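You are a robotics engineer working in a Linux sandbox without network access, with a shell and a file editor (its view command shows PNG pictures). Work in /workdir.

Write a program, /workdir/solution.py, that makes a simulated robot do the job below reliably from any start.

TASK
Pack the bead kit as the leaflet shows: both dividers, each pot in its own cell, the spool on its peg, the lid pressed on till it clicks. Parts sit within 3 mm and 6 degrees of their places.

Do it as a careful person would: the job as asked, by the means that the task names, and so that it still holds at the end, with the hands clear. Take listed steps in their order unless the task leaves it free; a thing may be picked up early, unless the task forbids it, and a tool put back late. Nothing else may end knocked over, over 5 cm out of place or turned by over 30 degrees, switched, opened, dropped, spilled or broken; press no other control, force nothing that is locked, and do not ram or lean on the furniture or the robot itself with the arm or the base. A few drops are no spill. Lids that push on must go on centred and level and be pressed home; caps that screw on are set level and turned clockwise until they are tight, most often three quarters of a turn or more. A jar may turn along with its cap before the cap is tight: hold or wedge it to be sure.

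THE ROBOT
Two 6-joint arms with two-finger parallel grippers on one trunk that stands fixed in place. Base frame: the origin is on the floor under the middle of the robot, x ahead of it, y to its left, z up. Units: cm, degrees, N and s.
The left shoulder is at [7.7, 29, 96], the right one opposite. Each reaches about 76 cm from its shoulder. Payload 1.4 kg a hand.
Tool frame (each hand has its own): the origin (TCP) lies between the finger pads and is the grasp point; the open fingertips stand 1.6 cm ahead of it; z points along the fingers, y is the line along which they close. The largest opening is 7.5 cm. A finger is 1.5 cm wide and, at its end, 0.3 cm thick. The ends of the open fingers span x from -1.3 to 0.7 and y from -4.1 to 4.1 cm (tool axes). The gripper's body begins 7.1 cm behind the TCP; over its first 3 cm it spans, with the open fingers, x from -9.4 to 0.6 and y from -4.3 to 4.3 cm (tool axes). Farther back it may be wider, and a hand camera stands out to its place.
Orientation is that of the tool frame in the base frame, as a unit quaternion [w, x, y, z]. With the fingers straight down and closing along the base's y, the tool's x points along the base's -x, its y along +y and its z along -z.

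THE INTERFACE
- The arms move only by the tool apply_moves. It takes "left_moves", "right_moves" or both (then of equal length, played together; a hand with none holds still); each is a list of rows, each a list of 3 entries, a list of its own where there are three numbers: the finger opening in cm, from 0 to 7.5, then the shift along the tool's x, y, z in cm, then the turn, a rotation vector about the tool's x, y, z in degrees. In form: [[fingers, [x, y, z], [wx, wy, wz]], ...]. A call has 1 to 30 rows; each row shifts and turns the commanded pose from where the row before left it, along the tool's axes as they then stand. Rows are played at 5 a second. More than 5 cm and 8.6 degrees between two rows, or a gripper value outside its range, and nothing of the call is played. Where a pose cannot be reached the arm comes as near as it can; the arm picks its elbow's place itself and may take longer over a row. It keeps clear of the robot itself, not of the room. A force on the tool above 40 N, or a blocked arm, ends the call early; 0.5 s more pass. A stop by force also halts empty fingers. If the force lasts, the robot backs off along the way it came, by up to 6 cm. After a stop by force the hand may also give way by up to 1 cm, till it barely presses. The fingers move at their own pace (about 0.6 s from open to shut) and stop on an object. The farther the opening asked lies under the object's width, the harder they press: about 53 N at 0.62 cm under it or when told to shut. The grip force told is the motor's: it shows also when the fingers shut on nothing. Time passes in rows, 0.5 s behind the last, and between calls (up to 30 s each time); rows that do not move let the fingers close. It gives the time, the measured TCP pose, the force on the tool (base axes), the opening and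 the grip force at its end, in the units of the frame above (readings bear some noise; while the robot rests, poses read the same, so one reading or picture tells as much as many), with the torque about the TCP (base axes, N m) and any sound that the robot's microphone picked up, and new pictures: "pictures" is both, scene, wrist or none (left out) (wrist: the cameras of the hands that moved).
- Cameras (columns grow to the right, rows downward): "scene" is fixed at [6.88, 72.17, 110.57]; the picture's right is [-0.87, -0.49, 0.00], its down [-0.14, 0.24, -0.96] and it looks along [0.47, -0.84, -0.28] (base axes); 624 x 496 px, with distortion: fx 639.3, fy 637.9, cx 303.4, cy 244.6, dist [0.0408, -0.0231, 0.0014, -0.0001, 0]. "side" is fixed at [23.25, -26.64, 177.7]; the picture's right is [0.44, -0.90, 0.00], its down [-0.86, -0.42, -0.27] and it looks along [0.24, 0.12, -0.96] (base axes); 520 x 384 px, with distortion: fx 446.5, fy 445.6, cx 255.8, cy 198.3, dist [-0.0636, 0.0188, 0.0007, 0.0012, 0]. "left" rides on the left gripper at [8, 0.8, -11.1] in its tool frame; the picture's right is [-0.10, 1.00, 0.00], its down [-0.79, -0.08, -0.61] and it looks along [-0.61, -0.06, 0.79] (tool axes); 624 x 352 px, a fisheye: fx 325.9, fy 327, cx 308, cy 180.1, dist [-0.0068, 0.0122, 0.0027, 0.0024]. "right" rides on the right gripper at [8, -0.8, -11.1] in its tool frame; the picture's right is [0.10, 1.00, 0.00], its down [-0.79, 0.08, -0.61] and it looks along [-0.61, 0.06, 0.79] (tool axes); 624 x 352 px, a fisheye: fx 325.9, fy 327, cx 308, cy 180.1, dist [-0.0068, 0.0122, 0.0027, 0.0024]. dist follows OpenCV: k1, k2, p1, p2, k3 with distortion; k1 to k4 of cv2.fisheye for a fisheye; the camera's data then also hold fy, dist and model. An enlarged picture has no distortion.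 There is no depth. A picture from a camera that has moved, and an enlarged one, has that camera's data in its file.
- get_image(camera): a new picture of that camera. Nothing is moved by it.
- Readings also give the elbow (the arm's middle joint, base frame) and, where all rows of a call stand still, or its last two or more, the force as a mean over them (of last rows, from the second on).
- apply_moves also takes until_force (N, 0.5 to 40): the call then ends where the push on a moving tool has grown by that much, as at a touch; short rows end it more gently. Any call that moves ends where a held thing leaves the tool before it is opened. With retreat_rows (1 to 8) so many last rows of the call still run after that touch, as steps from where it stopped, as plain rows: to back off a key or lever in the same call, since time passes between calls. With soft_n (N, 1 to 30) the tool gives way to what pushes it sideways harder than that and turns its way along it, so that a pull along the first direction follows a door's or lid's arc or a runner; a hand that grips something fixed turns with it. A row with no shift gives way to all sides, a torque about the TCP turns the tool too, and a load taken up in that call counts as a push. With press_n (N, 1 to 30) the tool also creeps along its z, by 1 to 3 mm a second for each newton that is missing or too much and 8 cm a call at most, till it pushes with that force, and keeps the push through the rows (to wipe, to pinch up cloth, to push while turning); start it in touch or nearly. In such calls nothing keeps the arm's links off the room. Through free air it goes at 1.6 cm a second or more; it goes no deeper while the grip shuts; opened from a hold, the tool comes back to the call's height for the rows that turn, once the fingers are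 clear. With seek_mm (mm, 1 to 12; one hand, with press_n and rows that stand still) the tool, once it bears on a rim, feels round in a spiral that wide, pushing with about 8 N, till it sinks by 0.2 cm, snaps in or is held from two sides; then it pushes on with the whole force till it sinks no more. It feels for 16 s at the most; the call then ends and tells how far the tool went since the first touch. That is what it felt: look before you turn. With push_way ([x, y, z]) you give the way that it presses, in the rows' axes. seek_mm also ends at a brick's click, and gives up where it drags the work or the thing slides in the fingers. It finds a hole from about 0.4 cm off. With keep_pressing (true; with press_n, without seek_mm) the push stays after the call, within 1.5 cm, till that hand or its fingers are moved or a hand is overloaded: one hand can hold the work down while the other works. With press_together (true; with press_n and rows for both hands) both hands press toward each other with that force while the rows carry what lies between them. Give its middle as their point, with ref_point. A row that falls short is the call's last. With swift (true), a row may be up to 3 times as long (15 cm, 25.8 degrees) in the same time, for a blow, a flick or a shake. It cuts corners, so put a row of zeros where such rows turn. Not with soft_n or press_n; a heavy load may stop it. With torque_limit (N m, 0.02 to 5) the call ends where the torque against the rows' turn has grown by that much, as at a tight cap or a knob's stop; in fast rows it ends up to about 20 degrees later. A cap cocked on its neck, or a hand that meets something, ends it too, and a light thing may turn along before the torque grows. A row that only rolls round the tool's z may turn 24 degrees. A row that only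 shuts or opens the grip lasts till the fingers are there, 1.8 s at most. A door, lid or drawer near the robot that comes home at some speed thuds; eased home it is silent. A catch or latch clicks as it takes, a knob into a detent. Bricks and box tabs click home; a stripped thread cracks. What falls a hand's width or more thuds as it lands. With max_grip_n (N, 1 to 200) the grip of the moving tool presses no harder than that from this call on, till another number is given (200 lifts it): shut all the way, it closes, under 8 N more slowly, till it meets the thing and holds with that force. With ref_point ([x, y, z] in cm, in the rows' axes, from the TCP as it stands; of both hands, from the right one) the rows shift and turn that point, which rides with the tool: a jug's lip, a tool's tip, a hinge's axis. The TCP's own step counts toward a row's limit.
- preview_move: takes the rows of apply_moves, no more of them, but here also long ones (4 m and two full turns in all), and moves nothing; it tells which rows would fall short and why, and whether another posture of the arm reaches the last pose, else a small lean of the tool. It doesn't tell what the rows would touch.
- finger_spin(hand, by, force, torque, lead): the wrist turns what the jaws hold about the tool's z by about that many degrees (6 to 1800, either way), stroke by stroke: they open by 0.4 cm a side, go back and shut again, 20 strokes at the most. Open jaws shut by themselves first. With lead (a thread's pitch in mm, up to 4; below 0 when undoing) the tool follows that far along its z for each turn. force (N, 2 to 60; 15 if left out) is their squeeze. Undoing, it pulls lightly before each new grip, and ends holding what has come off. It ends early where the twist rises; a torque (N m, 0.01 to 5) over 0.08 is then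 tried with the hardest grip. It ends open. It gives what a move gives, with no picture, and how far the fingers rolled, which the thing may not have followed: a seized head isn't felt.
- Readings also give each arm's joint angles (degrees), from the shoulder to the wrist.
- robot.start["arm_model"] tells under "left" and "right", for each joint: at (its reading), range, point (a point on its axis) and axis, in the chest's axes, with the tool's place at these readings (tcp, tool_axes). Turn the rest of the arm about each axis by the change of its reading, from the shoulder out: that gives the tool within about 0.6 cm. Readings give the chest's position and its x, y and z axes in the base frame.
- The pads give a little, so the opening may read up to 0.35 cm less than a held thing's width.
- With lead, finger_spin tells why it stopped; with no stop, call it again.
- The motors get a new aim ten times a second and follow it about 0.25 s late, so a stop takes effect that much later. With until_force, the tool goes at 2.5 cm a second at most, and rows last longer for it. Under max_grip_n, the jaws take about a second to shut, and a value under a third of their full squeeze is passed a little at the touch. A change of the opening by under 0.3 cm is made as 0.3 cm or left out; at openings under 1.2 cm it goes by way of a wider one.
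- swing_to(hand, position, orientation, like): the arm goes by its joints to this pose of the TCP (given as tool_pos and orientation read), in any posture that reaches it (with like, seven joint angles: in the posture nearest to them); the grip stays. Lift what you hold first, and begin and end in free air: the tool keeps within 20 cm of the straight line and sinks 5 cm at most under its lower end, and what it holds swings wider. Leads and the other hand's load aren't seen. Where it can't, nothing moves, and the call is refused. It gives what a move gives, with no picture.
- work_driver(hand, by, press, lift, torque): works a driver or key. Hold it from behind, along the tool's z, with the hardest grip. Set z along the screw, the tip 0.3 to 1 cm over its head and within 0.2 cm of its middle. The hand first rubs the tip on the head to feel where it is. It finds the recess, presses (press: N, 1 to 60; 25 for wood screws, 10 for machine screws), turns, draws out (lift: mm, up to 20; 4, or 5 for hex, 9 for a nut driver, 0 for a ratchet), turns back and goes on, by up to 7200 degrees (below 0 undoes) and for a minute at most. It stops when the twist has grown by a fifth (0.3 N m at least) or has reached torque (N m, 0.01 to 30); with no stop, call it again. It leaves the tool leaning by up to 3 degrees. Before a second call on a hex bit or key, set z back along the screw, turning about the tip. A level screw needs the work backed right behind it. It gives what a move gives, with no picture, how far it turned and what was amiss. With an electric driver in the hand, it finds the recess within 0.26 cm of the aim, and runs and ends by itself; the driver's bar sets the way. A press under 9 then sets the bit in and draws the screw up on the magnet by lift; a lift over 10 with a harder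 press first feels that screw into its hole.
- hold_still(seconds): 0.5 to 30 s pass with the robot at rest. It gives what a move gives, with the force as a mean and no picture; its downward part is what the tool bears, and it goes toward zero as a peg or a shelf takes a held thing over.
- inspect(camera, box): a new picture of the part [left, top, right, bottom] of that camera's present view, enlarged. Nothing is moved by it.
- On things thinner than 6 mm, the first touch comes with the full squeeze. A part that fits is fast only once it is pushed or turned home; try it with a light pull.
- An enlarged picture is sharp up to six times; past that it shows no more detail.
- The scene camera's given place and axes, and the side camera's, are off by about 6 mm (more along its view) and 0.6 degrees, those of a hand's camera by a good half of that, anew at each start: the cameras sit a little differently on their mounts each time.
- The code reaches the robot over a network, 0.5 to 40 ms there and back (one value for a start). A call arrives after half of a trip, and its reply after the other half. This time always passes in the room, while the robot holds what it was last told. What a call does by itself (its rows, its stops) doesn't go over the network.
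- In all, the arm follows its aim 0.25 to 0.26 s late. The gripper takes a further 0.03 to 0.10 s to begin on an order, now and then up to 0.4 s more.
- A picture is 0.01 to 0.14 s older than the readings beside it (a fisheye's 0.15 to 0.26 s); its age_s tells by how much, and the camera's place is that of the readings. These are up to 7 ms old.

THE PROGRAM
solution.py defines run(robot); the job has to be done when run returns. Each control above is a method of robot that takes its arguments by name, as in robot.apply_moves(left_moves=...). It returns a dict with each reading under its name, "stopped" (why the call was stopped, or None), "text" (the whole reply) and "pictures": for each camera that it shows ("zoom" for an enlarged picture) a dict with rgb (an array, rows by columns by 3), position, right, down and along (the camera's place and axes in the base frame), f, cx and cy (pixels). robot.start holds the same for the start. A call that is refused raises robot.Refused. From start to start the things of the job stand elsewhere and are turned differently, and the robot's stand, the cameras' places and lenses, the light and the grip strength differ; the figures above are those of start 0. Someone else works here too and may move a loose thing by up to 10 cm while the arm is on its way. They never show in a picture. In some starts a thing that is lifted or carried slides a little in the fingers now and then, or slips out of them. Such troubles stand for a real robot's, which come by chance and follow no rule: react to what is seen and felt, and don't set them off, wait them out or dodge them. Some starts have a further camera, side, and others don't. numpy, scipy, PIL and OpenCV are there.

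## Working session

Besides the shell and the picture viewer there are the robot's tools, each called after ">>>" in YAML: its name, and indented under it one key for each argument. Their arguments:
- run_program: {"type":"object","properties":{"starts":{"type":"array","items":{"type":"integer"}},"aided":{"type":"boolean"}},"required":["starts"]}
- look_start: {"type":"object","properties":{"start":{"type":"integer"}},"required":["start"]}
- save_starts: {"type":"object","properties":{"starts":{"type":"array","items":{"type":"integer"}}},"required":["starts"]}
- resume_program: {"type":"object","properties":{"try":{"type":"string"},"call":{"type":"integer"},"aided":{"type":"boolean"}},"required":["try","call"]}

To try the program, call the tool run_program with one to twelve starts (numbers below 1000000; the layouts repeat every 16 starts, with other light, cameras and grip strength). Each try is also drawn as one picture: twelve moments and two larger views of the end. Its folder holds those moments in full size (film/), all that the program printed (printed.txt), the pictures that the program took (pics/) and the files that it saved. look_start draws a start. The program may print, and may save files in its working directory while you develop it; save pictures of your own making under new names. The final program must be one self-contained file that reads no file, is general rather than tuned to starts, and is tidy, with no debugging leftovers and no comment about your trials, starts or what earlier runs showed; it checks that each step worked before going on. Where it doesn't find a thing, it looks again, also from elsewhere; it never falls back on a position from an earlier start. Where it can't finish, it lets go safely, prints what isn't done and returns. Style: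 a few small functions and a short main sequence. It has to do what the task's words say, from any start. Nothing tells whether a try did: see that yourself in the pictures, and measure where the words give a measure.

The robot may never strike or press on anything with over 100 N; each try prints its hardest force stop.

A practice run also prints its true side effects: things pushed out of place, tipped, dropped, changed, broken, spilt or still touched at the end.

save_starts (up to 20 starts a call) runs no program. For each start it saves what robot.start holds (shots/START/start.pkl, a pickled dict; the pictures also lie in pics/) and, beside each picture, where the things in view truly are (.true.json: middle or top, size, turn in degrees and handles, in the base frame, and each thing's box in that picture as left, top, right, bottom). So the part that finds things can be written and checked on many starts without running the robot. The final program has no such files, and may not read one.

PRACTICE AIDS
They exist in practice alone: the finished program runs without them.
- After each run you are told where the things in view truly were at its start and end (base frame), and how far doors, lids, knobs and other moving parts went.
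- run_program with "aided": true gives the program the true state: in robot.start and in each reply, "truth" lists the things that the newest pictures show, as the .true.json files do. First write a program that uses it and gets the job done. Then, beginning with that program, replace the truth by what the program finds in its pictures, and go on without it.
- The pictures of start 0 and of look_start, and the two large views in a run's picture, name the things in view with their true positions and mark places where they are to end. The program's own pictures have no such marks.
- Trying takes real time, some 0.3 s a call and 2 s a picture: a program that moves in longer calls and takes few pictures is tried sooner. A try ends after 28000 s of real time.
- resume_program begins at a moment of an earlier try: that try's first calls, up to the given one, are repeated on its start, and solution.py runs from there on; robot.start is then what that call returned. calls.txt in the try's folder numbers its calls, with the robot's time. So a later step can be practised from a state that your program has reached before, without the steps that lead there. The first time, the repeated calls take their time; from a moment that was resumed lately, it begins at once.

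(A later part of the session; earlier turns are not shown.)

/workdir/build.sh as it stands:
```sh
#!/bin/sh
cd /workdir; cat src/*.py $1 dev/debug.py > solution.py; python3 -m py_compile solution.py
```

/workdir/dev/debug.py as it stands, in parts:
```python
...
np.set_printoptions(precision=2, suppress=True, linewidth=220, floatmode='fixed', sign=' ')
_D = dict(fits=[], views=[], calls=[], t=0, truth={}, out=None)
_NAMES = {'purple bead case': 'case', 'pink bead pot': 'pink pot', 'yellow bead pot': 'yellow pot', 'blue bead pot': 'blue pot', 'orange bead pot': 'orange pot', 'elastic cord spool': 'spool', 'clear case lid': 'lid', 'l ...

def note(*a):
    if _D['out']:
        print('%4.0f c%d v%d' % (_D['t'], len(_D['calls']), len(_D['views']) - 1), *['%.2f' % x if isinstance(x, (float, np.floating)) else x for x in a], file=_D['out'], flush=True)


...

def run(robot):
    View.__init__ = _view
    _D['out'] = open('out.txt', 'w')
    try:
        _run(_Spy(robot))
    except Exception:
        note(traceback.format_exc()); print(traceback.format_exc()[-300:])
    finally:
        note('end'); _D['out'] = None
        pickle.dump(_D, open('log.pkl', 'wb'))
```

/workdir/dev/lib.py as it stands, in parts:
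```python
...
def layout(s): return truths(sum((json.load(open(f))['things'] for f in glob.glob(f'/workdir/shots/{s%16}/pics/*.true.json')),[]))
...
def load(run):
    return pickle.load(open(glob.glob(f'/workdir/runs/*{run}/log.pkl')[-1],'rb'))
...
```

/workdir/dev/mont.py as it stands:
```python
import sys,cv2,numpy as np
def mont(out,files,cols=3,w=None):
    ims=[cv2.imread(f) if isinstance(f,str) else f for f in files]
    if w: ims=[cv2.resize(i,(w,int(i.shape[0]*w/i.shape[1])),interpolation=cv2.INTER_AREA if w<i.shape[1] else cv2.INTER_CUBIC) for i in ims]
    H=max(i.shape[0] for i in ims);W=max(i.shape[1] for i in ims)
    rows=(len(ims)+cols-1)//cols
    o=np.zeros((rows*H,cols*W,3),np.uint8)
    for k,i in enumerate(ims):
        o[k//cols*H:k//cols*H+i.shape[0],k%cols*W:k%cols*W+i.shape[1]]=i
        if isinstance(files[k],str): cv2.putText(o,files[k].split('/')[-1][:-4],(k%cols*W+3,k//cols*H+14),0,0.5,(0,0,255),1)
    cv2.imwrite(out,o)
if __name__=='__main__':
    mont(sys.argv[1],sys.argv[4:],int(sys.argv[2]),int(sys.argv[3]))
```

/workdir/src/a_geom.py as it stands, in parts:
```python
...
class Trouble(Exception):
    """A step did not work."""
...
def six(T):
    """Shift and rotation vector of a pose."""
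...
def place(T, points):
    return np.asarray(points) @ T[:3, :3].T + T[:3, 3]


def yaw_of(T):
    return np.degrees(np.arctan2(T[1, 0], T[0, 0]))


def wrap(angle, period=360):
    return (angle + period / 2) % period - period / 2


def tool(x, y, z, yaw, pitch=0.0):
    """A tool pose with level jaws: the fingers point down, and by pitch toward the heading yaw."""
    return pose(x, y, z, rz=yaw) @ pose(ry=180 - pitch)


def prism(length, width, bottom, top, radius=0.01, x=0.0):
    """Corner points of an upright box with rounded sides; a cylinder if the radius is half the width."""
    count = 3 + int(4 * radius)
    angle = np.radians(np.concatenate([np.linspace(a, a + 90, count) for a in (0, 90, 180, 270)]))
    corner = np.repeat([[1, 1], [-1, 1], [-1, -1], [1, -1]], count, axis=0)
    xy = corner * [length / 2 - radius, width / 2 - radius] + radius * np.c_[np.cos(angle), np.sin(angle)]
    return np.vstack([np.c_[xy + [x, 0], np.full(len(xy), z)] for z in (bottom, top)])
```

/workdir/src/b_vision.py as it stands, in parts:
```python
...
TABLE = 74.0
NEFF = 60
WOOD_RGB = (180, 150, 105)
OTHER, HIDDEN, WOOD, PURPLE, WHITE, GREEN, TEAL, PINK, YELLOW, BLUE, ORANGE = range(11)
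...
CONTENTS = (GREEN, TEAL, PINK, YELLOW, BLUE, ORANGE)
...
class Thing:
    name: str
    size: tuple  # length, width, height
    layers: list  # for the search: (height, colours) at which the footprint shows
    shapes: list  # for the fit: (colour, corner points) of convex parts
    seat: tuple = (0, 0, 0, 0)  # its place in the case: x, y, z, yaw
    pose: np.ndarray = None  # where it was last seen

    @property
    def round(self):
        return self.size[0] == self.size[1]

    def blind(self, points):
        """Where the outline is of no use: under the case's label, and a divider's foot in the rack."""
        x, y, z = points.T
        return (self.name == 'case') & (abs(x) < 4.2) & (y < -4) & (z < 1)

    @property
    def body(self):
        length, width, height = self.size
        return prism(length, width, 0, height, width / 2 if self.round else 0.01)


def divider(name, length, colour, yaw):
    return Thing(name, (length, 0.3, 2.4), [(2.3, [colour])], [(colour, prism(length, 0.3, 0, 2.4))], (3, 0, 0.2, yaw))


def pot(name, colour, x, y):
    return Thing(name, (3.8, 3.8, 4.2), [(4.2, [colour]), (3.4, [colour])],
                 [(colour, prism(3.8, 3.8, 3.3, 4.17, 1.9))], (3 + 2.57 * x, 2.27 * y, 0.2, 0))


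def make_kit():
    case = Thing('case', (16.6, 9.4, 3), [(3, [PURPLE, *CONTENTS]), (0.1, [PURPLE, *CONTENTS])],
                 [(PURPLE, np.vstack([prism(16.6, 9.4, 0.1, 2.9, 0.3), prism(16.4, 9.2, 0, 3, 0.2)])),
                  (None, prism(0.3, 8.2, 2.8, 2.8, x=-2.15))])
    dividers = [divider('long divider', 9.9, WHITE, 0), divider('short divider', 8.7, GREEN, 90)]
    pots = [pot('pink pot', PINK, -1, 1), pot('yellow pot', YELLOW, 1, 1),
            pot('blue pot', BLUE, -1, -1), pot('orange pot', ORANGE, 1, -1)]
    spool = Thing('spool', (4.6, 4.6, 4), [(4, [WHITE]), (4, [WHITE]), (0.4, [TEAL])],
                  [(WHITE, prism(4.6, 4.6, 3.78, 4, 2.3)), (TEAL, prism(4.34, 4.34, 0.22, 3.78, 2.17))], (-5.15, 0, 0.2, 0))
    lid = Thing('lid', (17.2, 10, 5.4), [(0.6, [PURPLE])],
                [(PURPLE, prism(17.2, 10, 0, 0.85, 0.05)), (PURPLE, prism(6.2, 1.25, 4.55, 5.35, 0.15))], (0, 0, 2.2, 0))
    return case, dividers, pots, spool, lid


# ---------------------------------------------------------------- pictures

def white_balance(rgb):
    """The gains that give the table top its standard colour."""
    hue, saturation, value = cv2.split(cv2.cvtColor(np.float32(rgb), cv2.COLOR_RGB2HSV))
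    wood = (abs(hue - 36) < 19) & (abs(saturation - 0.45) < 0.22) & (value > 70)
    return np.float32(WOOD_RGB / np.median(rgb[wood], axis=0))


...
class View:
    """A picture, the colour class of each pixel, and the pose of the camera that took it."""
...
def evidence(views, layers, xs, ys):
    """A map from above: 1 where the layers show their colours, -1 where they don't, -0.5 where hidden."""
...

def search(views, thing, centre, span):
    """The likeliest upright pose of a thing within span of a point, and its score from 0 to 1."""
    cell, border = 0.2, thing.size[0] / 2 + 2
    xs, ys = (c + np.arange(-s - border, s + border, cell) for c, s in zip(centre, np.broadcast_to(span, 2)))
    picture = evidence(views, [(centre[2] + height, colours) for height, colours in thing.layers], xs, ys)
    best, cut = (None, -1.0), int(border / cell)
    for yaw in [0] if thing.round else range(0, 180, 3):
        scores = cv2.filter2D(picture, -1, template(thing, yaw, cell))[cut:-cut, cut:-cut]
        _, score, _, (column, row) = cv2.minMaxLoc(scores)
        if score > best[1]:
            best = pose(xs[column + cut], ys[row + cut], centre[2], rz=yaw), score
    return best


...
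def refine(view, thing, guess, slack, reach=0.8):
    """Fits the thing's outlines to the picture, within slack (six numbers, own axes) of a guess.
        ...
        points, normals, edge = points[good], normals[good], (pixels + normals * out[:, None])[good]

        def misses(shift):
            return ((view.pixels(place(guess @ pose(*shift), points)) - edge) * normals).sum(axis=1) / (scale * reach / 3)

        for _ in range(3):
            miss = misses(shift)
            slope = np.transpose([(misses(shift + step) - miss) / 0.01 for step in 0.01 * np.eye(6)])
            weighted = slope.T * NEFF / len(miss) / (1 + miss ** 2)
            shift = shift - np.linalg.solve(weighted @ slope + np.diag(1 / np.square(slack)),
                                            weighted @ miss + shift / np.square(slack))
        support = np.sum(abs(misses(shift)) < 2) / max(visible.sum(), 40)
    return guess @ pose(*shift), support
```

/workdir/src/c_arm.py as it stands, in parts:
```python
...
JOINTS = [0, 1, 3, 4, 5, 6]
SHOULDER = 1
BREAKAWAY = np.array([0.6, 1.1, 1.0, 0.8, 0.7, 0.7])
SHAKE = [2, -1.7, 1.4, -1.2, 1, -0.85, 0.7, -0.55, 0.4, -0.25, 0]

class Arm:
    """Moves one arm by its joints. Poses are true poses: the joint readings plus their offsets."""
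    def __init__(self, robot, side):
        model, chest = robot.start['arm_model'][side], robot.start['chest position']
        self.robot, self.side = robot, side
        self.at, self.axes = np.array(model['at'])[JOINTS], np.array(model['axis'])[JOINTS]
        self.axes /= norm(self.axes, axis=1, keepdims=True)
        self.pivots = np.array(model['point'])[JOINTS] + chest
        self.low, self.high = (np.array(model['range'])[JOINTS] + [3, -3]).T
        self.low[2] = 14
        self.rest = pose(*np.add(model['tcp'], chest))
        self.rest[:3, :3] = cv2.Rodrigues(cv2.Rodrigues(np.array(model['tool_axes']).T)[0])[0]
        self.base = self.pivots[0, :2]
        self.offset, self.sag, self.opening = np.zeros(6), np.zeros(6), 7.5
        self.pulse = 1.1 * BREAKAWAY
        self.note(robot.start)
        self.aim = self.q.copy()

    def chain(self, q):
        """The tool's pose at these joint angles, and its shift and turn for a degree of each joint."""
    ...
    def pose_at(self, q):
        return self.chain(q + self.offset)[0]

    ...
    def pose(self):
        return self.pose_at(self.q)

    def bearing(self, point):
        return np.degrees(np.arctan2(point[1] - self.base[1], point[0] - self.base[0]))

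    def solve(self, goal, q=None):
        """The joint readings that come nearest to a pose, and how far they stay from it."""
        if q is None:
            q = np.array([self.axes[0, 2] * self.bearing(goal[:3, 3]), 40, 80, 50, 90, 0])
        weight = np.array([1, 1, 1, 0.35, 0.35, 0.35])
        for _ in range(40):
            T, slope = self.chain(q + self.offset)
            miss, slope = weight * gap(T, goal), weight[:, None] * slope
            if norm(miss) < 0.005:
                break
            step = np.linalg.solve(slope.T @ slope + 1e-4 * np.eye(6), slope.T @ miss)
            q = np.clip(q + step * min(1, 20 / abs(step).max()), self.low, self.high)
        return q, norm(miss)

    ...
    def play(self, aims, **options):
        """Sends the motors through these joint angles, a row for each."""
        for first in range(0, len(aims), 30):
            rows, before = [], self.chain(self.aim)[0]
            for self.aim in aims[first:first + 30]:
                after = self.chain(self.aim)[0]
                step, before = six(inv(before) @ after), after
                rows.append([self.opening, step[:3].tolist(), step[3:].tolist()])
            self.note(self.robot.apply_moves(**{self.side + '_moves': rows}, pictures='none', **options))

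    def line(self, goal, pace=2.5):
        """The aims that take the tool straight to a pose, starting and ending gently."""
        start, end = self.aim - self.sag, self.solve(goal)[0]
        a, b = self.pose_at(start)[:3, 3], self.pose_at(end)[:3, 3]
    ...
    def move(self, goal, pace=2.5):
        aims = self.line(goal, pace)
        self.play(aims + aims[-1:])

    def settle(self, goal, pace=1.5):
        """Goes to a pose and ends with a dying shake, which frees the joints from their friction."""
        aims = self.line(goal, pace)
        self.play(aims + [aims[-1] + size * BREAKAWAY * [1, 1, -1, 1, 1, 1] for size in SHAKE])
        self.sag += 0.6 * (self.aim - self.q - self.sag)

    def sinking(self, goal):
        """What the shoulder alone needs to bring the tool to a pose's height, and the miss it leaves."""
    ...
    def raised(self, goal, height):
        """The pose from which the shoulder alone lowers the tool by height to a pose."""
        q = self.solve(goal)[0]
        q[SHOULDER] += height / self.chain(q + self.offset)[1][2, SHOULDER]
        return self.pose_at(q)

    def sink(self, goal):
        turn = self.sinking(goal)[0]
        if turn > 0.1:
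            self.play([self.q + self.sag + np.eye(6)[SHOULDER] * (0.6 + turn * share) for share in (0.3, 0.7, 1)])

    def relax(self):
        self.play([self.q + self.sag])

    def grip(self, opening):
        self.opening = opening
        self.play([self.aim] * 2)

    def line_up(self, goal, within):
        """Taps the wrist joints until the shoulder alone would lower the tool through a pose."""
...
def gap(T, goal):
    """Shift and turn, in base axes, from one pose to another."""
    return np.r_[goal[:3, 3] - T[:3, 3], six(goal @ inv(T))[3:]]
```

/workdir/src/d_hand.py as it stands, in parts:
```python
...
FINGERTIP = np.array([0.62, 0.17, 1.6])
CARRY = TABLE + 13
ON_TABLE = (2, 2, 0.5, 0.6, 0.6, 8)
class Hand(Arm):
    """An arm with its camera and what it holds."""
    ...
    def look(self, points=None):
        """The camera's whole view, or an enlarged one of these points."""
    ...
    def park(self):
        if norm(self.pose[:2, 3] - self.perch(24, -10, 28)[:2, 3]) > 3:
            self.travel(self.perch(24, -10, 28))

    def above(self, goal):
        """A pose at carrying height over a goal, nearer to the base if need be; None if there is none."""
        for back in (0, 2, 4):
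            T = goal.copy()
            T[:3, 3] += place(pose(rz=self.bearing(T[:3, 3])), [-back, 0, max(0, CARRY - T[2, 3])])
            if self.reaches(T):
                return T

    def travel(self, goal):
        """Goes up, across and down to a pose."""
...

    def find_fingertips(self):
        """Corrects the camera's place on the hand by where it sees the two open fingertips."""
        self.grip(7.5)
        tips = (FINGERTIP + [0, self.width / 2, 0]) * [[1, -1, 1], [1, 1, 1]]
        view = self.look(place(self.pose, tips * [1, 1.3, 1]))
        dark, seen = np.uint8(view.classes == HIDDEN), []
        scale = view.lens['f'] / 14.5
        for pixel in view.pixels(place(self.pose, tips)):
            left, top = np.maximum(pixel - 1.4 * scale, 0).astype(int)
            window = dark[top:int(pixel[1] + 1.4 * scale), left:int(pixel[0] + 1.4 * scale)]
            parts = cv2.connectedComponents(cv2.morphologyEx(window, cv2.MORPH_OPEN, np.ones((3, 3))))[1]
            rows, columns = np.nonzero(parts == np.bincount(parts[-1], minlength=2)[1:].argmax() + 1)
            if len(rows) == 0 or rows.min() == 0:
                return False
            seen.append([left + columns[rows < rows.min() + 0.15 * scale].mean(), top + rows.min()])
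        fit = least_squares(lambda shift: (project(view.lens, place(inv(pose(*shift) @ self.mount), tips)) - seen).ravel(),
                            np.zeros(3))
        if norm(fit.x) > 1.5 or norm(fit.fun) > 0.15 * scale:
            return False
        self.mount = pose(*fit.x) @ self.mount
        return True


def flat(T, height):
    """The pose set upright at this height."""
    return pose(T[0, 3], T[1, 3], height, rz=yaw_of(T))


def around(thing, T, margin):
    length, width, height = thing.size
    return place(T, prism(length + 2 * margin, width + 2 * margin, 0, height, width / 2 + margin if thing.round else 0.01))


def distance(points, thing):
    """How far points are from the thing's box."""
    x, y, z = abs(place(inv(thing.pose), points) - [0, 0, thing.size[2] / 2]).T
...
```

View /workdir/dev/a.png

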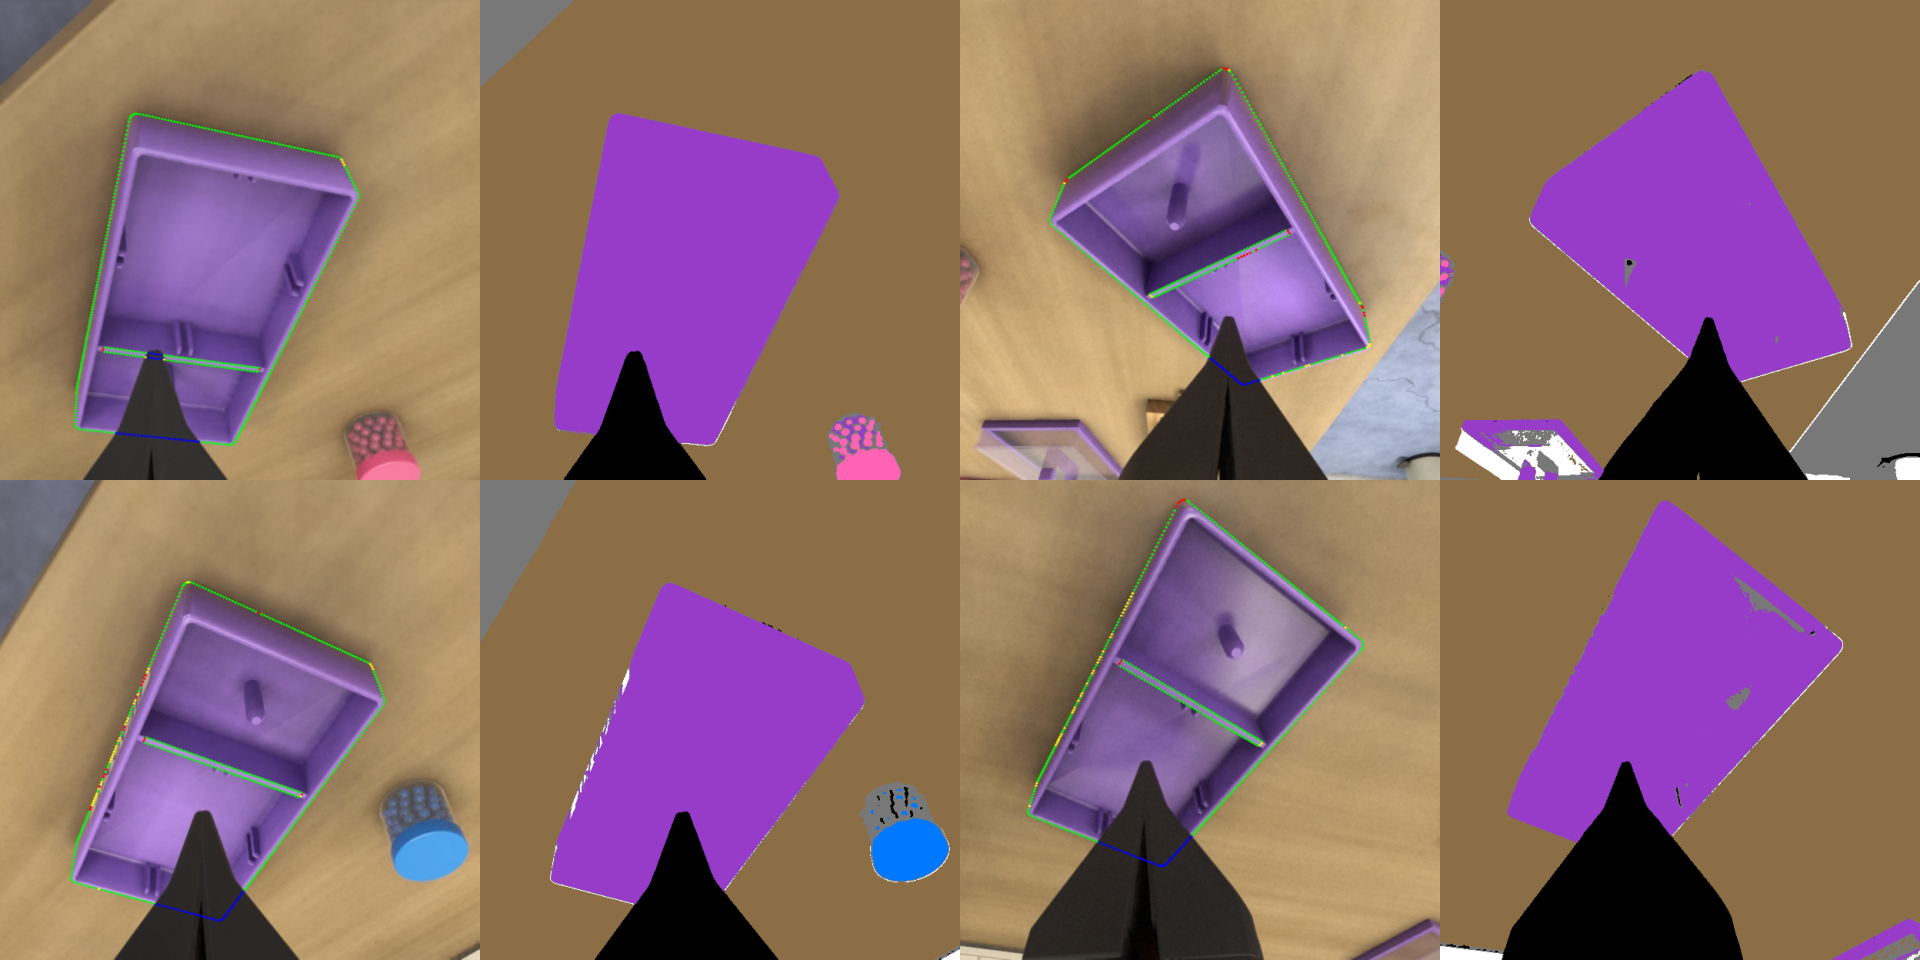

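```bash
cd /workdir && python3 - <<'EOF'
p='src/b_vision.py';s=open(p).read()
s=s.replace("NEFF = 60\n","").replace("slope.T * NEFF /","slope.T * 200 /")
s=s.replace("""    seat: tuple = (0, 0, 0, 0)  # its place in the case: x, y, z, yaw
""","""    grips: list  # where the finger pads may take it: (x, y, z, yaw, width)
    seat: tuple = (0, 0, 0, 0)  # its place in the case: x, y, z, yaw
""")
a=s.index("    def blind(self");b=s.index("def white_balance")
s=s[:a]+'''    def blind(self, points):
        """Where the outline is of no use: at the case's label."""
        x, y, z = points.T
        return (self.name == 'case') & (abs(x) < 4.2) & (y < -4) & (z < 1)

    def turned(self, T):
        """The poses in which it looks the same as at T."""
        return [T @ pose(rz=turn) for turn in range(0, 360, 15 if self.round else 360 if self.name == 'case' else 180)]


def divider(name, length, colour, yaw, off_centre):
    return Thing(name, (length, 0.3, 2.4), [(2.3, [colour])], [(colour, prism(length, 0.3, 0, 2.4))],
                 [(-off_centre, 0, 1.85, 0, 0.3)], (3, 0, 0.2, yaw))


def pot(name, colour, x, y):
    return Thing(name, (3.8, 3.8, 4.2), [(4.2, [colour]), (3.4, [colour])], [(colour, prism(3.8, 3.8, 3.3, 4.17, 1.9))],
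                 [(0, 0, 3.85, 0, 3.8)], (3 + 2.57 * x, 2.27 * y, 0.2, 0))


def make_kit():
    case = Thing('case', (16.6, 9.4, 3), [(3, [PURPLE, *CONTENTS]), (0.1, [PURPLE, *CONTENTS])],
                 [(PURPLE, np.vstack([prism(16.6, 9.4, 0.1, 2.9, 0.3), prism(16.4, 9.2, 0, 3, 0.2)])),
                  (None, prism(0.3, 8.2, 2.8, 2.8, x=-2.15))],
                 [(0, y, 2.2, yaw, 0.3) for y in (-4.55, 4.55) for yaw in (0, 180)]
                 + [(-2.15, y, 2, yaw, 0.3) for y in (-1.5, 1.5) for yaw in (90, 270)])
    dividers = [divider('long divider', 9.9, WHITE, 0, 0), divider('short divider', 8.7, GREEN, 90, -1.3)]
    pots = [pot('pink pot', PINK, -1, 1), pot('yellow pot', YELLOW, 1, 1),
            pot('blue pot', BLUE, -1, -1), pot('orange pot', ORANGE, 1, -1)]
    spool = Thing('spool', (4.6, 4.6, 4), [(4, [WHITE]), (4, [WHITE]), (0.4, [TEAL])],
                  [(WHITE, prism(4.6, 4.6, 3.78, 4, 2.3)), (TEAL, prism(4.34, 4.34, 0.22, 3.78, 2.17))],
                  [(0, 0, 3.7, 0, 4.6)], (-5.15, 0, 0.2, 0))
    lid = Thing('lid', (17.2, 10, 5.4), [(0.6, [PURPLE])],
                [(PURPLE, prism(17.2, 10, 0, 0.85, 0.05)), (PURPLE, prism(6.2, 1.25, 4.55, 5.35, 0.15))],
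                [(0, 0, 4.7, 0, 1.25), (0, 0, 4.7, 90, 6.2)], (0, 0, 2.2, 0))
    return case, dividers, pots, spool, lid


# ---------------------------------------------------------------- pictures

'''+s[b:]
s=s.replace('''def search(views, thing, centre, span):''','''def search(views, thing, centre, span, yaws=range(0, 180, 3)):''').replace("else range(0, 180, 3):\n        scores","else yaws:\n        scores")
open(p,'w').write(s)

p='src/c_arm.py';s=open(p).read()
s=s.replace("self.low[2] = 14","self.low[ELBOW] = 24").replace("SHOULDER = 1\n","SHOULDER, ELBOW = 1, 2\n")
s=s.replace('''        for _ in range(40):
            T, slope = self.chain(q + self.offset)
            miss, slope = weight * gap(T, goal), weight[:, None] * slope
            if norm(miss) < 0.005:
                break
            step = np.linalg.solve(slope.T @ slope + 1e-4 * np.eye(6), slope.T @ miss)
            q = np.clip(q + step * min(1, 20 / abs(step).max()), self.low, self.high)
''','''        for _ in range(14):
            T, slope = self.chain(q + self.offset)
            miss, slope = weight * gap(T, goal), weight[:, None] * slope
            if norm(miss) < 0.005:
                break
            step = np.linalg.solve(slope.T @ slope + 1e-4 * np.eye(6), slope.T @ miss)
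            q = np.clip(q + step * min(1, 30 / abs(step).max()), self.low, self.high)
''')
s=s.replace("self.note(","self.read(").replace("def note(","def read(")
s=s.replace('''pictures='none', **options))
''','''pictures='none', **options))
            if self.reply['stopped']:
                self.aim = self.q.copy()
                raise Trouble(self.reply['stopped'])
''')
s=s.replace('''    def settle(''','''    def glide(self, goal, pace=0.6):
        """A short straight move in which each joint is led by as much as its friction holds it back."""
        self.aim, sent = self.q + self.sag, self.aim
        aims = self.line(goal, pace)
        lead, self.aim = DRAG * np.clip((aims[-1] - self.aim) / 0.4, -1, 1), sent
        self.play([aim + lead for aim in aims + aims[-1:]])

    def settle(''')
s=s.replace("SHAKE = [","DRAG = 0.55 * BREAKAWAY\nSHAKE = [")
open(p,'w').write(s)

p='src/d_hand.py';s=open(p).read()
s=s.replace("CARRY = TABLE + 13","PAD = pose(z=-1.05)\nCARRY = TABLE + 13")
s=s.replace('''    def find_fingertips(self):''','''    def effort(self, T, width, obstacles):
        """How awkward it is to hold something this wide at a pose; inf if the hand can't."""
        if abs(wrap(yaw_of(T) + 180 - self.bearing(T[:3, 3]))) > 112:
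            return np.inf
        q, miss = self.solve(T)
        fingers = place(T, [[x, side * (width / 2 + 0.7), z] for x in (-0.6, 0.6) for side in (-1, 1) for z in (1.6, 0)])
        camera = (T @ self.mount)[None, :3, 3]
        room = min([min(distance(fingers, other).min(), distance(camera, other)[0] - 2.5) for other in obstacles] + [2])
        if miss > 0.05 or room < 0.1 or camera[0, 2] < TABLE + 3.6:
            return np.inf
        return (max(0, 62 - q[ELBOW]) / 12) ** 2 + max(0, q[3] - 74) / 4 + (q[5] / 75) ** 2 + (2 - room) ** 2

    def find_fingertips(self):''')
s=s.replace('''def around(''','''def lifted(T, height):
    return pose(z=height) @ T


def around(''')
open(p,'w').write(s)
EOF
cat > src/e_job.py <<'EOF'


# ---------------------------------------------------------------- knowing where things are

class Bench:
    """The two hands and what is known of the things on the table."""

    def __init__(self, robot):
        self.hands = [Hand(robot, 'left'), Hand(robot, 'right')]
        self.case, self.dividers, self.pots, self.spool, self.lid = make_kit()
        self.rack = Thing('rack', (16, 10, 1.2), [], [], [])
        self.loose = [self.lid, self.spool, *self.pots, *self.dividers[::-1]]
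        self.packed = []
        self.table, self.front = TABLE, None
        self.sightings = []  # for each place of the case: (hand, joint readings, its pose seen from the tool)

    def use(self, hand):
        for other in self.hands:
            if other is not hand:
                other.park()
        return hand

    def seat(self, thing):
        return self.case.pose @ pose(*thing.seat[:3], rz=thing.seat[3])

    def level(self, thing):
        return self.table + 0.6 * (thing in self.dividers)

    def obstacles(self, thing):
        for other in self.packed:
            other.pose = self.seat(other)
        return [other for other in (*self.loose, *self.packed, self.case, self.rack) if other is not thing]

    def overview(self, hand):
        self.use(hand).opening = 0
        views = []
        for perch in (hand.perch(34, 40, 30, 5), hand.perch(24, -10, 28)):
            hand.travel(perch)
            views.append(hand.look())
        return views

    def survey(self):
        """Finds the loose things and the table's front edge from above."""
        views = [view for hand in self.hands for view in self.overview(hand)]
        for thing in self.loose:
            centre, span = (50, 0, self.level(thing)), (28, 48)
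            if thing is self.dividers[0]:
                centre, span = self.dividers[1].pose[:3, 3], (7, 3)
            thing.pose, score = search(views, thing, centre, span)
            note(thing.name, six(thing.pose), score)
        xs = np.arange(15, 50, 0.5)
        wood = evidence(views, [(self.table, [WOOD])], xs, np.arange(-25, 25, 0.5))
        self.front = xs[np.argmax(np.median(wood, axis=0) > 0)]
        if self.rack.pose is None:
            self.rack.pose = pose(*np.mean([d.pose[:2, 3] for d in self.dividers], axis=0), self.table,
                                  rz=yaw_of(self.dividers[1].pose))
        note('front', self.front)

    def calibrate(self):
        """Works out each arm's joint offsets from how its camera sees the case in several postures."""
        case = self.case
        self.sightings.append([])
        for hand in self.hands:
            self.use(hand).opening = 0
            for turn, height, pitch in ((0, 28, 5), (55, 22, -5), (-55, 21, 20)):
                hand.travel(viewpoint(hand, case.pose[:3, 3], turn, height, pitch))
                guess = case.pose
                if len(self.sightings) == 1:
                    guess = search([hand.look()], case, guess[:3, 3], 8, yaw_of(guess) + np.arange(-15, 16, 3))[0]
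                view = hand.look(around(case, guess, 2))
                seen, support = max((refine(view, case, guess @ pose(rz=half), (2, 2, 3, 6, 6, 8), 2) for half in (0, 180)),
                                    key=lambda fit: fit[1])
                note('calibrate', hand.side, six(seen), support)
                if support > 0.75:
                    self.sightings[-1].append((hand, hand.q, inv(hand.pose) @ seen))
                    self.solve_offsets()

    def solve_offsets(self):
        def misses(x):
            for k, hand in enumerate(self.hands):
                hand.offset = x[6 * k:6 * k + 6]
            found = [x[:12] / 2.5, x[12:13] / 0.7]
            for sightings, (dx, dy, turn) in zip(self.sightings, x[13:].reshape(-1, 3)):
                for number, (hand, q, seen) in enumerate(sightings):
                    T = hand.pose_at(q) @ seen
                    if number == 0:
                        self.case.pose = flat(T, TABLE + x[12]) @ pose(dx, dy, rz=turn)
                    found.append(gap(T, self.case.pose) / [0.12, 0.12, 0.12, 0.3, 0.3, 0.2])
            return np.concatenate(found)

        start = np.r_[self.hands[0].offset, self.hands[1].offset, self.table - TABLE, np.zeros(3 * len(self.sightings))]
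        x = least_squares(misses, start, loss='soft_l1', f_scale=2, max_nfev=15).x
        m = misses(x)
        self.table = TABLE + x[12]
        note('offsets', x[:13], 'rms', np.sqrt(np.mean(m[13:] ** 2)), 'max', abs(m[13:]).max())

    def sight(self, hand, thing, span=2.5):
        """Measures a thing near its last place; True if it is there."""
        view = hand.look(around(thing, thing.pose, span) if span < 5 else None)
        yaws = yaw_of(thing.pose) + np.arange(-3 * span, 3 * span + 1, 1.5)
        guess, score = search([view], thing, (*thing.pose[:2, 3], self.level(thing)), span, yaws)
        if thing.round:
            guess = guess @ pose(rz=yaw_of(thing.pose))
        seen, support = refine(view, thing, guess, ON_TABLE)
        note('sight', thing.name, six(seen), 'moved', gap(thing.pose, seen)[:3], 'score', score, 'support', support)
        if support > 0.5:
            thing.pose = seen
        return support > 0.5

    def check_hold(self, hand):
        """Measures how the thing sits in the fingers."""
        thing, guess = hand.held, hand.pose @ hand.hold
        view = hand.look(around(thing, guess, 0.8))
        slack = (0.5, 0.05, 0.15, 0.5, 1.5, 0.7) if thing in self.dividers else (0.5, 0.5, 0.2, 2, 2, 2)
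        seen, support = refine(view, thing, guess, slack, 0.6)
        note('hold', thing.name, six(inv(guess) @ seen), 'support', support, 'width', hand.width)
        if support > 0.4:
            hand.hold = inv(hand.pose) @ seen

    def check_case(self, hand):
        view = hand.look(around(self.case, self.case.pose, 0.8))
        seen, support = refine(view, self.case, flat(self.case.pose, self.table), (1, 1, 0.3, 0.5, 0.5, 4), 1)
        note('case', six(seen), 'moved', gap(self.case.pose, seen)[[0, 1, 5]], 'support', support)
        if support > 0.5:
            self.case.pose = seen
        return view


def viewpoint(hand, target, turn, height, pitch):
    """A pose from which the hand's camera sees a point from about this side, height and slant."""
    for share in (1, 0.6, 0.3, 0):
        for slant in range(pitch, 40, 5):
            away = height / np.cos(np.radians(25 + slant))
            T = (pose(*target) @ tool(0, 0, 0, hand.bearing(target) + share * turn, slant)
                 @ pose(0.42 * away - 8, 0, 11.1 - 0.91 * away))
            if hand.effort(T, 0, []) < 3:
                return T
    raise Trouble('the case is out of reach')


# ---------------------------------------------------------------- moving things

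def free_spots(bench, thing, cost):
    """Free places on the table for a thing, the cheapest for each of its headings."""
    length, width, _ = thing.size
    footprint = [[x, y, 1] for x in np.linspace(-length, length, 9) / 2 for y in np.linspace(-width, width, 5) / 2]
    points = sorted(([x, y] for x in np.arange(bench.front + 4, 56) for y in np.arange(-30, 30)), key=cost)
    obstacles, spots = bench.obstacles(thing), []
    for yaw in [0] if thing.round else range(0, 180, 30):
        for point in points:
            T = pose(*point, bench.table, rz=yaw)
            covered = place(T, footprint)
            if covered[:, 0].min() > bench.front + 2.5 and all(distance(covered, other).min() > 2.5 for other in obstacles):
                spots += [(cost(point), T @ pose(rz=turn)) for turn in range(0, 360, 15 if thing.round else 180)]
                break
    return spots


def plan(bench, thing, targets, pitches):
    """The easiest way to take a thing to one of the targets, which are (cost, pose) pairs.

    Gives the hand, the thing's pose now, the target, its pose in the hand and the width held; or None.
    """
    obstacles = [other for other in bench.obstacles(thing) if thing not in bench.dividers or other in bench.loose]
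    best, least = None, np.inf
    for pitch in pitches:
        for hand in bench.hands:
            for x, y, z, yaw, width in thing.grips:
                grasp, cost, ends = tool(x, y, z, yaw, pitch) @ PAD, pitch / 10 + (width > 6), []
                for options in ([(0, T) for T in thing.turned(thing.pose)], targets):
                    if cost < least:
                        effort, T = min(((extra + hand.effort(T @ grasp, width, obstacles), T) for extra, T in options),
                                        key=lambda option: option[0])
                        cost, ends = cost + effort, ends + [T]
                if cost < least:
                    best, least = (hand, *ends, inv(grasp), width), cost
    note('plan', thing.name, least, best and (best[0].side, six(best[2]), six(inv(best[3]))))
    return best


def pick_up(bench, thing, way):
    """Takes a thing in the planned way; False if it was not there."""
    hand, thing.pose, _, hold, width = way
    bench.use(hand).opening = min(7.5, width + 3)
    hand.travel(thing.pose @ inv(hold) @ pose(z=-5))
    expected = thing.pose
    if not bench.sight(hand, thing):
        bench.sight(hand, thing, 12) or bench.survey()
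        return False
    if norm(gap(expected, thing.pose)[:2]) > 2:
        return False
    grasp = thing.pose @ inv(hold)
    hand.settle(grasp)
    if thing in bench.dividers:
        hand.line_up(grasp, 0.07)
    note('grasp miss', six(inv(hand.pose) @ grasp))
    stood = inv(hand.pose) @ thing.pose
    hand.grip(0)
    note('gripped', hand.width, six(inv(hand.pose) @ grasp))
    if abs(hand.width - width) > 0.6:
        hand.grip(min(7.5, width + 3))
        hand.move(grasp @ pose(z=-5))
        return False
    hand.held, hand.hold = thing, pose(six(stood @ inv(hold))[0], 0, six(stood @ inv(hold))[2]) @ hold
    hand.glide(lifted(hand.pose, 1.5))
    hand.move(lifted(hand.pose, 2.5))
    bench.check_hold(hand)
    return True


def let_go(hand):
    thing = hand.held
    thing.pose = hand.pose @ hand.hold
    hand.relax()
    hand.held = None
    hand.grip(min(7.5, hand.width + 1))
    hand.glide(hand.pose @ pose(z=-2))
    hand.move(hand.pose @ pose(z=-3.5))


def shift(bench, thing, cost):
    """Sets a thing down on a free part of the table."""
    for _ in range(4):
        way = plan(bench, thing, free_spots(bench, thing, cost), range(0, 61, 10))
        if way is None:
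            raise Trouble(f'the {thing.name} is out of reach')
        if pick_up(bench, thing, way):
            hand = way[0]
            goal = way[2] @ inv(hand.hold)
            hand.travel(lifted(goal, 2))
            hand.glide(lifted(goal, 0.5))
            hand.sink(lifted(goal, -0.15))
            note('set down', gap(hand.pose, goal))
            let_go(hand)
            thing.pose = flat(thing.pose, bench.table)
            return
    raise Trouble(f'the {thing.name} could not be picked up')


def fetch(bench, thing):
    """Brings a thing over its place in the case, by way of the table if it stands far off. Gives the hand."""
    for _ in range(6):
        way = plan(bench, thing, [(0, T) for T in thing.turned(bench.seat(thing))], (0, 10, 20))
        if way is None:
            shift(bench, thing, lambda point: norm(point - bench.case.pose[:2, 3]) / 10 + stretch(bench, point))
        elif pick_up(bench, thing, way):
            hand = way[0]
            turn = inv(bench.seat(thing)) @ way[2]
            return hand, lambda height: lifted(bench.seat(thing) @ turn, height) @ inv(hand.hold)
    raise Trouble(f'the {thing.name} could not be picked up')


def stretch(bench, point):
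    """How far the two arms have to stretch to work at a point."""
    left, right = (norm(hand.base - point) for hand in bench.hands)
    return (max(0, left - 41) / 3) ** 2 + (max(0, right - 43) / 5) ** 2


# ---------------------------------------------------------------- the steps

def enter(bench, hand, at, gate, depth, within):
    """Aims the held thing at its opening, gate above its seat, and lowers it by depth into it."""
    hand.travel(at(gate + 2))
    bench.check_case(hand)
    for attempt in range(6):
        hand.settle(hand.raised(at(gate), 0.9))
        bench.check_case(hand)
        bench.check_hold(hand)
        miss = hand.sinking(at(gate))[1]
        note('hover miss', miss)
        if norm(miss[:2]) > 0.5:
            continue
        ok = hand.line_up(at(gate), within)
        note('lined up', ok, hand.sinking(at(gate))[1])
        hand.sink(at(gate - depth))
        note('sunk', six(inv(at(gate) @ hand.hold) @ hand.pose @ hand.hold), hand.reply[hand.side + '_contact_force'])
        hand.look(around(hand.held, hand.pose @ hand.hold, 1.5))
        if hand.pose[2, 3] < at(gate - depth / 2)[2, 3]:
            return
        hand.glide(at(gate + 1.5))
    raise Trouble(f'the {hand.held.name} does not go in')


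def lower(hand, at, height):
    hand.glide(pose(z=at(height)[2, 3] - hand.pose[2, 3]) @ hand.pose)
    note('lowered', six(inv(at(0) @ hand.hold) @ hand.pose @ hand.hold), hand.reply[hand.side + '_contact_force'])


def verify(bench, hand, thing):
    view = bench.check_case(hand)
    seen, support = refine(view, thing, bench.seat(thing), (0.5, 0.5, 0.15, 1, 1, 2), 0.6)
    note('VERIFY', thing.name, six(inv(bench.seat(thing)) @ seen), 'support', support)
    bench.loose.remove(thing)
    bench.packed.append(thing)


def pack_divider(bench, thing):
    hand, at = fetch(bench, thing)
    enter(bench, hand, at, 2.65, 1.0, 0.03)
    lower(hand, at, -0.2)
    bench.check_case(hand)
    bench.check_hold(hand)
    let_go(hand)
    verify(bench, hand, thing)


def pack_pot(bench, thing):
    hand, at = fetch(bench, thing)
    enter(bench, hand, at, 2.6, 0.8, 0.1)
    lower(hand, at, 0.6)
    bench.check_case(hand)
    bench.check_hold(hand)
    hand.line_up(at(0), 0.06)
    hand.sink(at(-0.1))
    note('down', six(inv(at(0) @ hand.hold) @ hand.pose @ hand.hold))
    let_go(hand)
    verify(bench, hand, thing)


def pack_spool(bench, thing):
    hand, at = fetch(bench, thing)
    enter(bench, hand, at, 2.5, 0.9, 0.06)
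    lower(hand, at, -0.1)
    let_go(hand)
    verify(bench, hand, thing)


def close_lid(bench, thing):
    hand, at = fetch(bench, thing)
    hand.travel(at(5))
    hand.look()
    hand.settle(hand.raised(at(0.8), 2.4))
    hand.look()
    hand.line_up(at(0.8), 0.04)
    hand.sink(at(0.3))
    note('sunk', six(inv(at(0) @ hand.hold) @ hand.pose @ hand.hold), hand.reply[hand.side + '_contact_force'])
    hand.look()
    start = hand.aim - hand.sag
    for depth in np.arange(0.5, 4, 0.5):
        hand.move(lifted(hand.pose_at(start), -depth))
        note('press', depth, six(inv(at(0) @ hand.hold) @ hand.pose @ hand.hold), hand.reply[hand.side + '_contact_force'])
        if hand.reply[hand.side + '_contact_force'][2] > 28:
            break
    let_go(hand)
    hand.look()


def get_ready(robot):
    bench = Bench(robot)
    for hand in bench.hands:
        hand.park()
    found = [search(bench.overview(hand), bench.case, (50, 0, TABLE), (28, 40)) for hand in bench.hands]
    bench.case.pose, score = max(found, key=lambda pair: pair[1])
    note('case', six(bench.case.pose), score)
    for hand in bench.hands:
        bench.use(hand).travel(hand.perch(42, 20, 18))
        hand.gains = white_balance(hand.look().lens['rgb'])
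        note('tips', hand.find_fingertips(), six(hand.mount))
    bench.calibrate()
    bench.survey()
    if stretch(bench, bench.case.pose[:2, 3]) > 5:
        shift(bench, bench.case, lambda point: stretch(bench, point))
        bench.calibrate()
    return bench


def run(robot):
    bench = get_ready(robot)
    for thing in bench.dividers:
        pack_divider(bench, thing)
    for thing in bench.pots:
        pack_pot(bench, thing)
    pack_spool(bench, bench.spool)
    close_lid(bench, bench.lid)
    for hand in bench.hands:
        hand.park()
EOF
python3 - <<'EOF'
p='/workdir/dev/debug.py';s=open(p).read()
s=s.replace("_D = dict(fits=[],","_D = dict(plays=[], fits=[],")
s=s.replace("def run(robot):\n    View.__init__ = _view","""_play = Arm.play


def _played(self, aims, **k):
    q, aim = self.q, self.aim
    try:
        _play(self, aims, **k)
    finally:
        _D['plays'].append(dict(side=self.side, q0=q, aim0=aim, aims=np.array(aims), q=self.q, sag=self.sag.copy(), offset=self.offset.copy(), call=len(_D['calls']), by=traceback.extract_stack()[-2].name))


def run(robot):
    View.__init__, Arm.play = _view, _played""")
open(p,'w').write(s)
EOF
cat dev/fake.py; ./build.sh
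```

```text
# crude offline robot: exact kinematics, start pictures; only catches syntax errors
from lib import *
class Fake:
    class Refused(Exception): pass
    def __init__(s,n):
        s.start=pickle.load(open(f'/workdir/shots/{n}/start.pkl','rb'));s.a={k:Arm(s,k) for k in('left','right')};s.T={k:a.pose for k,a in s.a.items()};s.r=dict(s.start)
    def apply_moves(s,**k):
        for side,a in s.a.items():
            for g,d,w in k.get(side+'_moves',[]):
                assert norm(d)<=5 and norm(w)<=8.6 and 0<=g<=7.5,(d,w,g)
                s.T[side]=s.T[side]@pose(*d,*w);a.q=a.solve(s.T[side],a.q)[0];s.r[side+'_gripper_width']=g;s.r['time']+=.2
            from scipy.spatial.transform import Rotation as R
            s.r[side+'_tool_pos']=s.T[side][:3,3];s.r[side+'_orientation']=np.roll(R.from_matrix(s.T[side][:3,:3]).as_quat(),1);s.r[side+'_joint angles']=np.insert(a.q,2,0)
        return dict(s.r)
    def get_image(s,camera): return s.start
    def inspect(s,camera,box): return {'pictures':{'zoom':s.start['pictures'][camera]}}
if __name__=='__main__': run(Fake(3))
```

```bash
cd /workdir && cat > dev/u6.py <<'EOF'
import lib
from lib import *
class R: pass
lib.note=lambda *a:0
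def desc(B,thing,w):
    if w is None: return 'NONE'
    h,a,b,hold,wd=w;qa=h.solve(a@inv(hold))[0];qb=h.solve(b@inv(hold))[0]
    return '%s p%d e%d/%d r%d/%d'%(h.side[0],round(np.degrees(np.arccos(-hold[2,2]))),qa[2],qb[2],qa[5],qb[5])
for s in map(int,sys.argv[1:]):
    r=R();r.start=pickle.load(open('/workdir/shots/%d/start.pkl'%s,'rb'));B=Bench(r);L=layout(s);t0=time.time()
    for t in (B.case,*B.loose): t.pose=L[t.name]
    B.rack.pose=pose(*np.mean([d.pose[:2,3] for d in B.dividers],0),74,rz=90);B.front=B.dividers[0].pose[0,3]-12;o=[]
    for h in B.hands:
        for v in ((0, 28, 5), (55, 22, -5), (-55, 21, 20)): viewpoint(h,B.case.pose[:3,3],*v)
    if stretch(B,B.case.pose[:2,3])>5:
        w=plan(B,B.case,free_spots(B,B.case,lambda p:stretch(B,p)),range(0,61,10));o.append('case '+desc(B,B.case,w)+' ->%s'%six(w[2])[[0,1,5]].round().astype(int));B.case.pose=w[2]
    for t in (*B.dividers,*B.pots,B.spool,B.lid):
        x=t.name[:3]+' '
        for k in range(3):
            w=plan(B,t,[(0,T) for T in t.turned(B.seat(t))],(0,10,20))
            if w: break
            w=plan(B,t,free_spots(B,t,lambda point: norm(point - B.case.pose[:2, 3]) / 10 + stretch(B, point)),range(0,61,10));x+='['+desc(B,t,w)+'] '
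            if w is None: break
            t.pose=w[2]
        o.append(x+desc(B,t,w));B.loose.remove(t);B.packed.append(t)
    print(s,'%.0fs'%(time.time()-t0),' | '.join(o),flush=True)
EOF
cd dev; (OMP_NUM_THREADS=1 python3 u6.py 0 1 2 3 4 5 6 7 > /tmp/a.txt 2>&1 &  OMP_NUM_THREADS=1 python3 u6.py 8 9 10 11 12 13 14 15 > /tmp/b.txt 2>&1; wait); cat /tmp/a.txt /tmp/b.txt
```

```text
0 3s case r p0 e59/61 r19/39 ->[ 38  -1 -90] | lon l p0 e100/56 r-66/-39 | sho l p0 e82/51 r-67/42 | pin r p20 e52/96 r5/-4 | yel [r p40 e59/104 r1/-3] l p10 e115/54 r1/1 | blu r p20 e51/107 r2/0 | ora r p0 e74/89 r-5/-5 | spo r p0 e59/59 r60/-53 | lid l p20 e46/90 r0/-45
1 2s case r p0 e101/65 r36/11 ->[  36    1  120] | lon l p0 e119/88 r-70/-15 | sho l p0 e104/95 r-71/65 | pin [l p30 e54/151 r-6/4] l p0 e117/78 r3/2 | yel r p0 e109/69 r5/-5 | blu r p20 e67/94 r-1/0 | ora r p0 e57/60 r-34/62 | spo l p0 e67/60 r-1/-54 | lid l p0 e53/73 r72/-14
2 5s case r p30 e80/69 r43/-34 ->[52 -5 60] | lon [l p0 e106/73 r-73/12] r p20 e88/49 r76/-29 | sho [l p0 e89/70 r-73/10] r p20 e85/25 r76/59 | pin r p20 e81/70 r7/1 | yel l p20 e74/51 r-6/1 | blu r p20 e123/58 r0/-3 | ora [r p0 e96/68 r-6/1] [l p0 e74/74 r0/0] [l p0 e74/74 r0/0] l p0 e74/74 r0/0 | spo r p10 e50/66 r0/-4 | lid [l p30 e55/108 r9/-51] r p20 e87/60 r-43/-30
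3 2s case l p10 e64/100 r0/37 ->[ 38   3 -90] | lon l p0 e106/72 r-73/-42 | sho l p0 e89/66 r-73/38 | pin r p0 e77/57 r-5/-56 | yel r p0 e94/64 r2/-5 | blu r p0 e58/63 r72/2 | ora r p0 e83/79 r-4/-1 | spo r p10 e125/55 r-5/5 | lid [l p40 e64/95 r21/28] l p20 e55/98 r-60/-49
4 1s lon l p0 e122/92 r75/-2 | sho l p0 e107/104 r75/78 | pin r p0 e66/58 r-2/-28 | yel l p20 e65/125 r7/0 | blu l p20 e69/109 r-2/24 | ora r p20 e58/75 r1/4 | spo r p20 e58/83 r4/6 | lid l p0 e70/77 r82/-2
5 4s case l p0 e58/66 r-70/34 ->[ 43   5  90] | lon l p0 e92/78 r78/-54 | sho l p0 e72/67 r78/27 | pin r p10 e75/57 r1/0 | yel r p20 e76/60 r4/4 | blu r p20 e87/63 r0/-2 | ora [l p50 e56/154 r-5/4] l p0 e96/65 r4/-3 | spo [r p40 e74/72 r0/-3] l p0 e97/58 r2/64 | lid [l p50 e57/66 r-21/48] r p20 e102/63 r-69/-46
6 3s case l p20 e70/105 r14/18 ->[  46   12  180] | lon l p0 e93/80 r-81/23 | sho l p0 e74/84 r-81/-57 | pin [l p50 e49/124 r-6/0] l p0 e58/61 r-69/-2 | yel r p20 e113/65 r0/4 | blu l p0 e65/72 r0/-21 | ora r p20 e75/42 r2/7 | spo l p20 e43/83 r-1/6 | lid [l p40 e63/94 r-32/42] l p10 e52/81 r-45/23
7 2s case l p30 e70/124 r5/7 ->[  38    3 -120] | lon l p0 e119/85 r-70/-69 | sho l p0 e104/67 r-71/12 | pin l p0 e108/63 r0/-4 | yel r p0 e97/76 r5/-3 | blu r p0 e97/61 r-5/30 | ora r p0 e72/84 r-2/29 | spo r p0 e95/55 r0/102 | lid l p20 e56/103 r1/10
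8 3s case l p0 e89/88 r48/28 ->[ 38  12  90] | lon l p0 e108/106 r77/-58 | sho l p0 e91/96 r77/21 | pin r p20 e127/68 r-1/-4 | yel r p20 e116/42 r-7/-1 | blu r p20 e33/54 r0/6 | ora l p10 e58/108 r-4/4 | spo r p20 e48/82 r3/4 | lid [l p30 e60/84 r-4/-46] l p10 e57/105 r42/-58
9 4s case l p0 e65/106 r34/-46 ->[ 38   9  90] | lon l p0 e108/101 r77/-54 | sho l p0 e91/92 r77/25 | pin [r p30 e58/126 r-3/-2] l p0 e60/95 r4/4 | yel l p0 e59/104 r83/-2 | blu [r p40 e54/137 r-3/-2] l p0 e60/82 r4/1 | ora l p0 e55/91 r-94/-4 | spo l p20 e27/107 r-2/-5 | lid l p20 e38/111 r4/33
10 3s case l p40 e69/96 r6/-11 ->[45 -9 30] | lon [l p0 e106/81 r-73/9] r p10 e76/70 r76/-1 | sho l p20 e94/30 r-81/-16 | pin r p0 e58/60 r74/1 | yel r p10 e121/55 r5/1 | blu r p0 e73/64 r-4/37 | ora r p0 e70/56 r4/-88 | spo l p20 e68/57 r-8/5 | lid [l p30 e69/111 r3/33] r p20 e62/96 r45/-1
11 2s lon l p0 e123/67 r-79/52 | sho l p0 e108/54 r-78/-29 | pin l p0 e94/56 r-2/-74 | yel r p0 e71/94 r1/2 | blu [r p30 e50/113 r0/-6] r p0 e66/67 r-5/-10 | ora r p0 e129/85 r1/-6 | spo r p20 e59/88 r-1/-2 | lid l p20 e72/82 r-8/-36
12 2s case r p10 e54/98 r48/28 ->[41 -6  0] | lon l p20 e110/61 r-90/43 | sho l p20 e95/55 r-88/-45 | pin r p0 e58/63 r-14/6 | yel r p10 e55/64 r6/2 | blu r p0 e103/76 r0/-11 | ora r p0 e68/60 r1/-42 | spo l p0 e63/58 r2/-50 | lid l p20 e29/67 r-5/-43
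13 2s lon l p0 e123/80 r-79/47 | sho l p0 e108/72 r-78/-33 | pin r p0 e124/87 r-3/-4 | yel r p0 e85/100 r5/0 | blu [l p30 e60/140 r-1/0] l p0 e105/72 r0/2 | ora r p0 e107/89 r-3/4 | spo r p20 e67/97 r4/7 | lid l p0 e51/67 r-56/44
14 5s case l p0 e63/82 r-51/-46 ->[ 43   4 -90] | lon l p0 e90/57 r-75/-47 | sho l p10 e73/67 r-78/36 | pin r p20 e103/69 r-1/-4 | yel r p0 e65/58 r-2/76 | blu [r p40 e62/79 r1/-5] l p0 e95/66 r5/6 | ora r p10 e59/79 r0/-5 | spo [l p50 e47/111 r0/3] l p20 e65/103 r4/0 | lid [l p40 e61/57 r30/-42] r p20 e94/66 r23/-47
15 5s case l p10 e68/95 r-12/-50 ->[ 43   5  90] | lon l p0 e93/78 r-81/-54 | sho l p0 e74/67 r-81/27 | pin [l p40 e57/144 r1/4] l p0 e96/71 r4/4 | yel r p20 e107/60 r0/4 | blu r p20 e122/63 r-4/-2 | ora [r p50 e27/90 r1/-3] l p0 e96/65 r4/-3 | spo r p10 e60/68 r-3/-5 | lid [l p40 e79/61 r3/-43] r p20 e93/63 r24/-46
```

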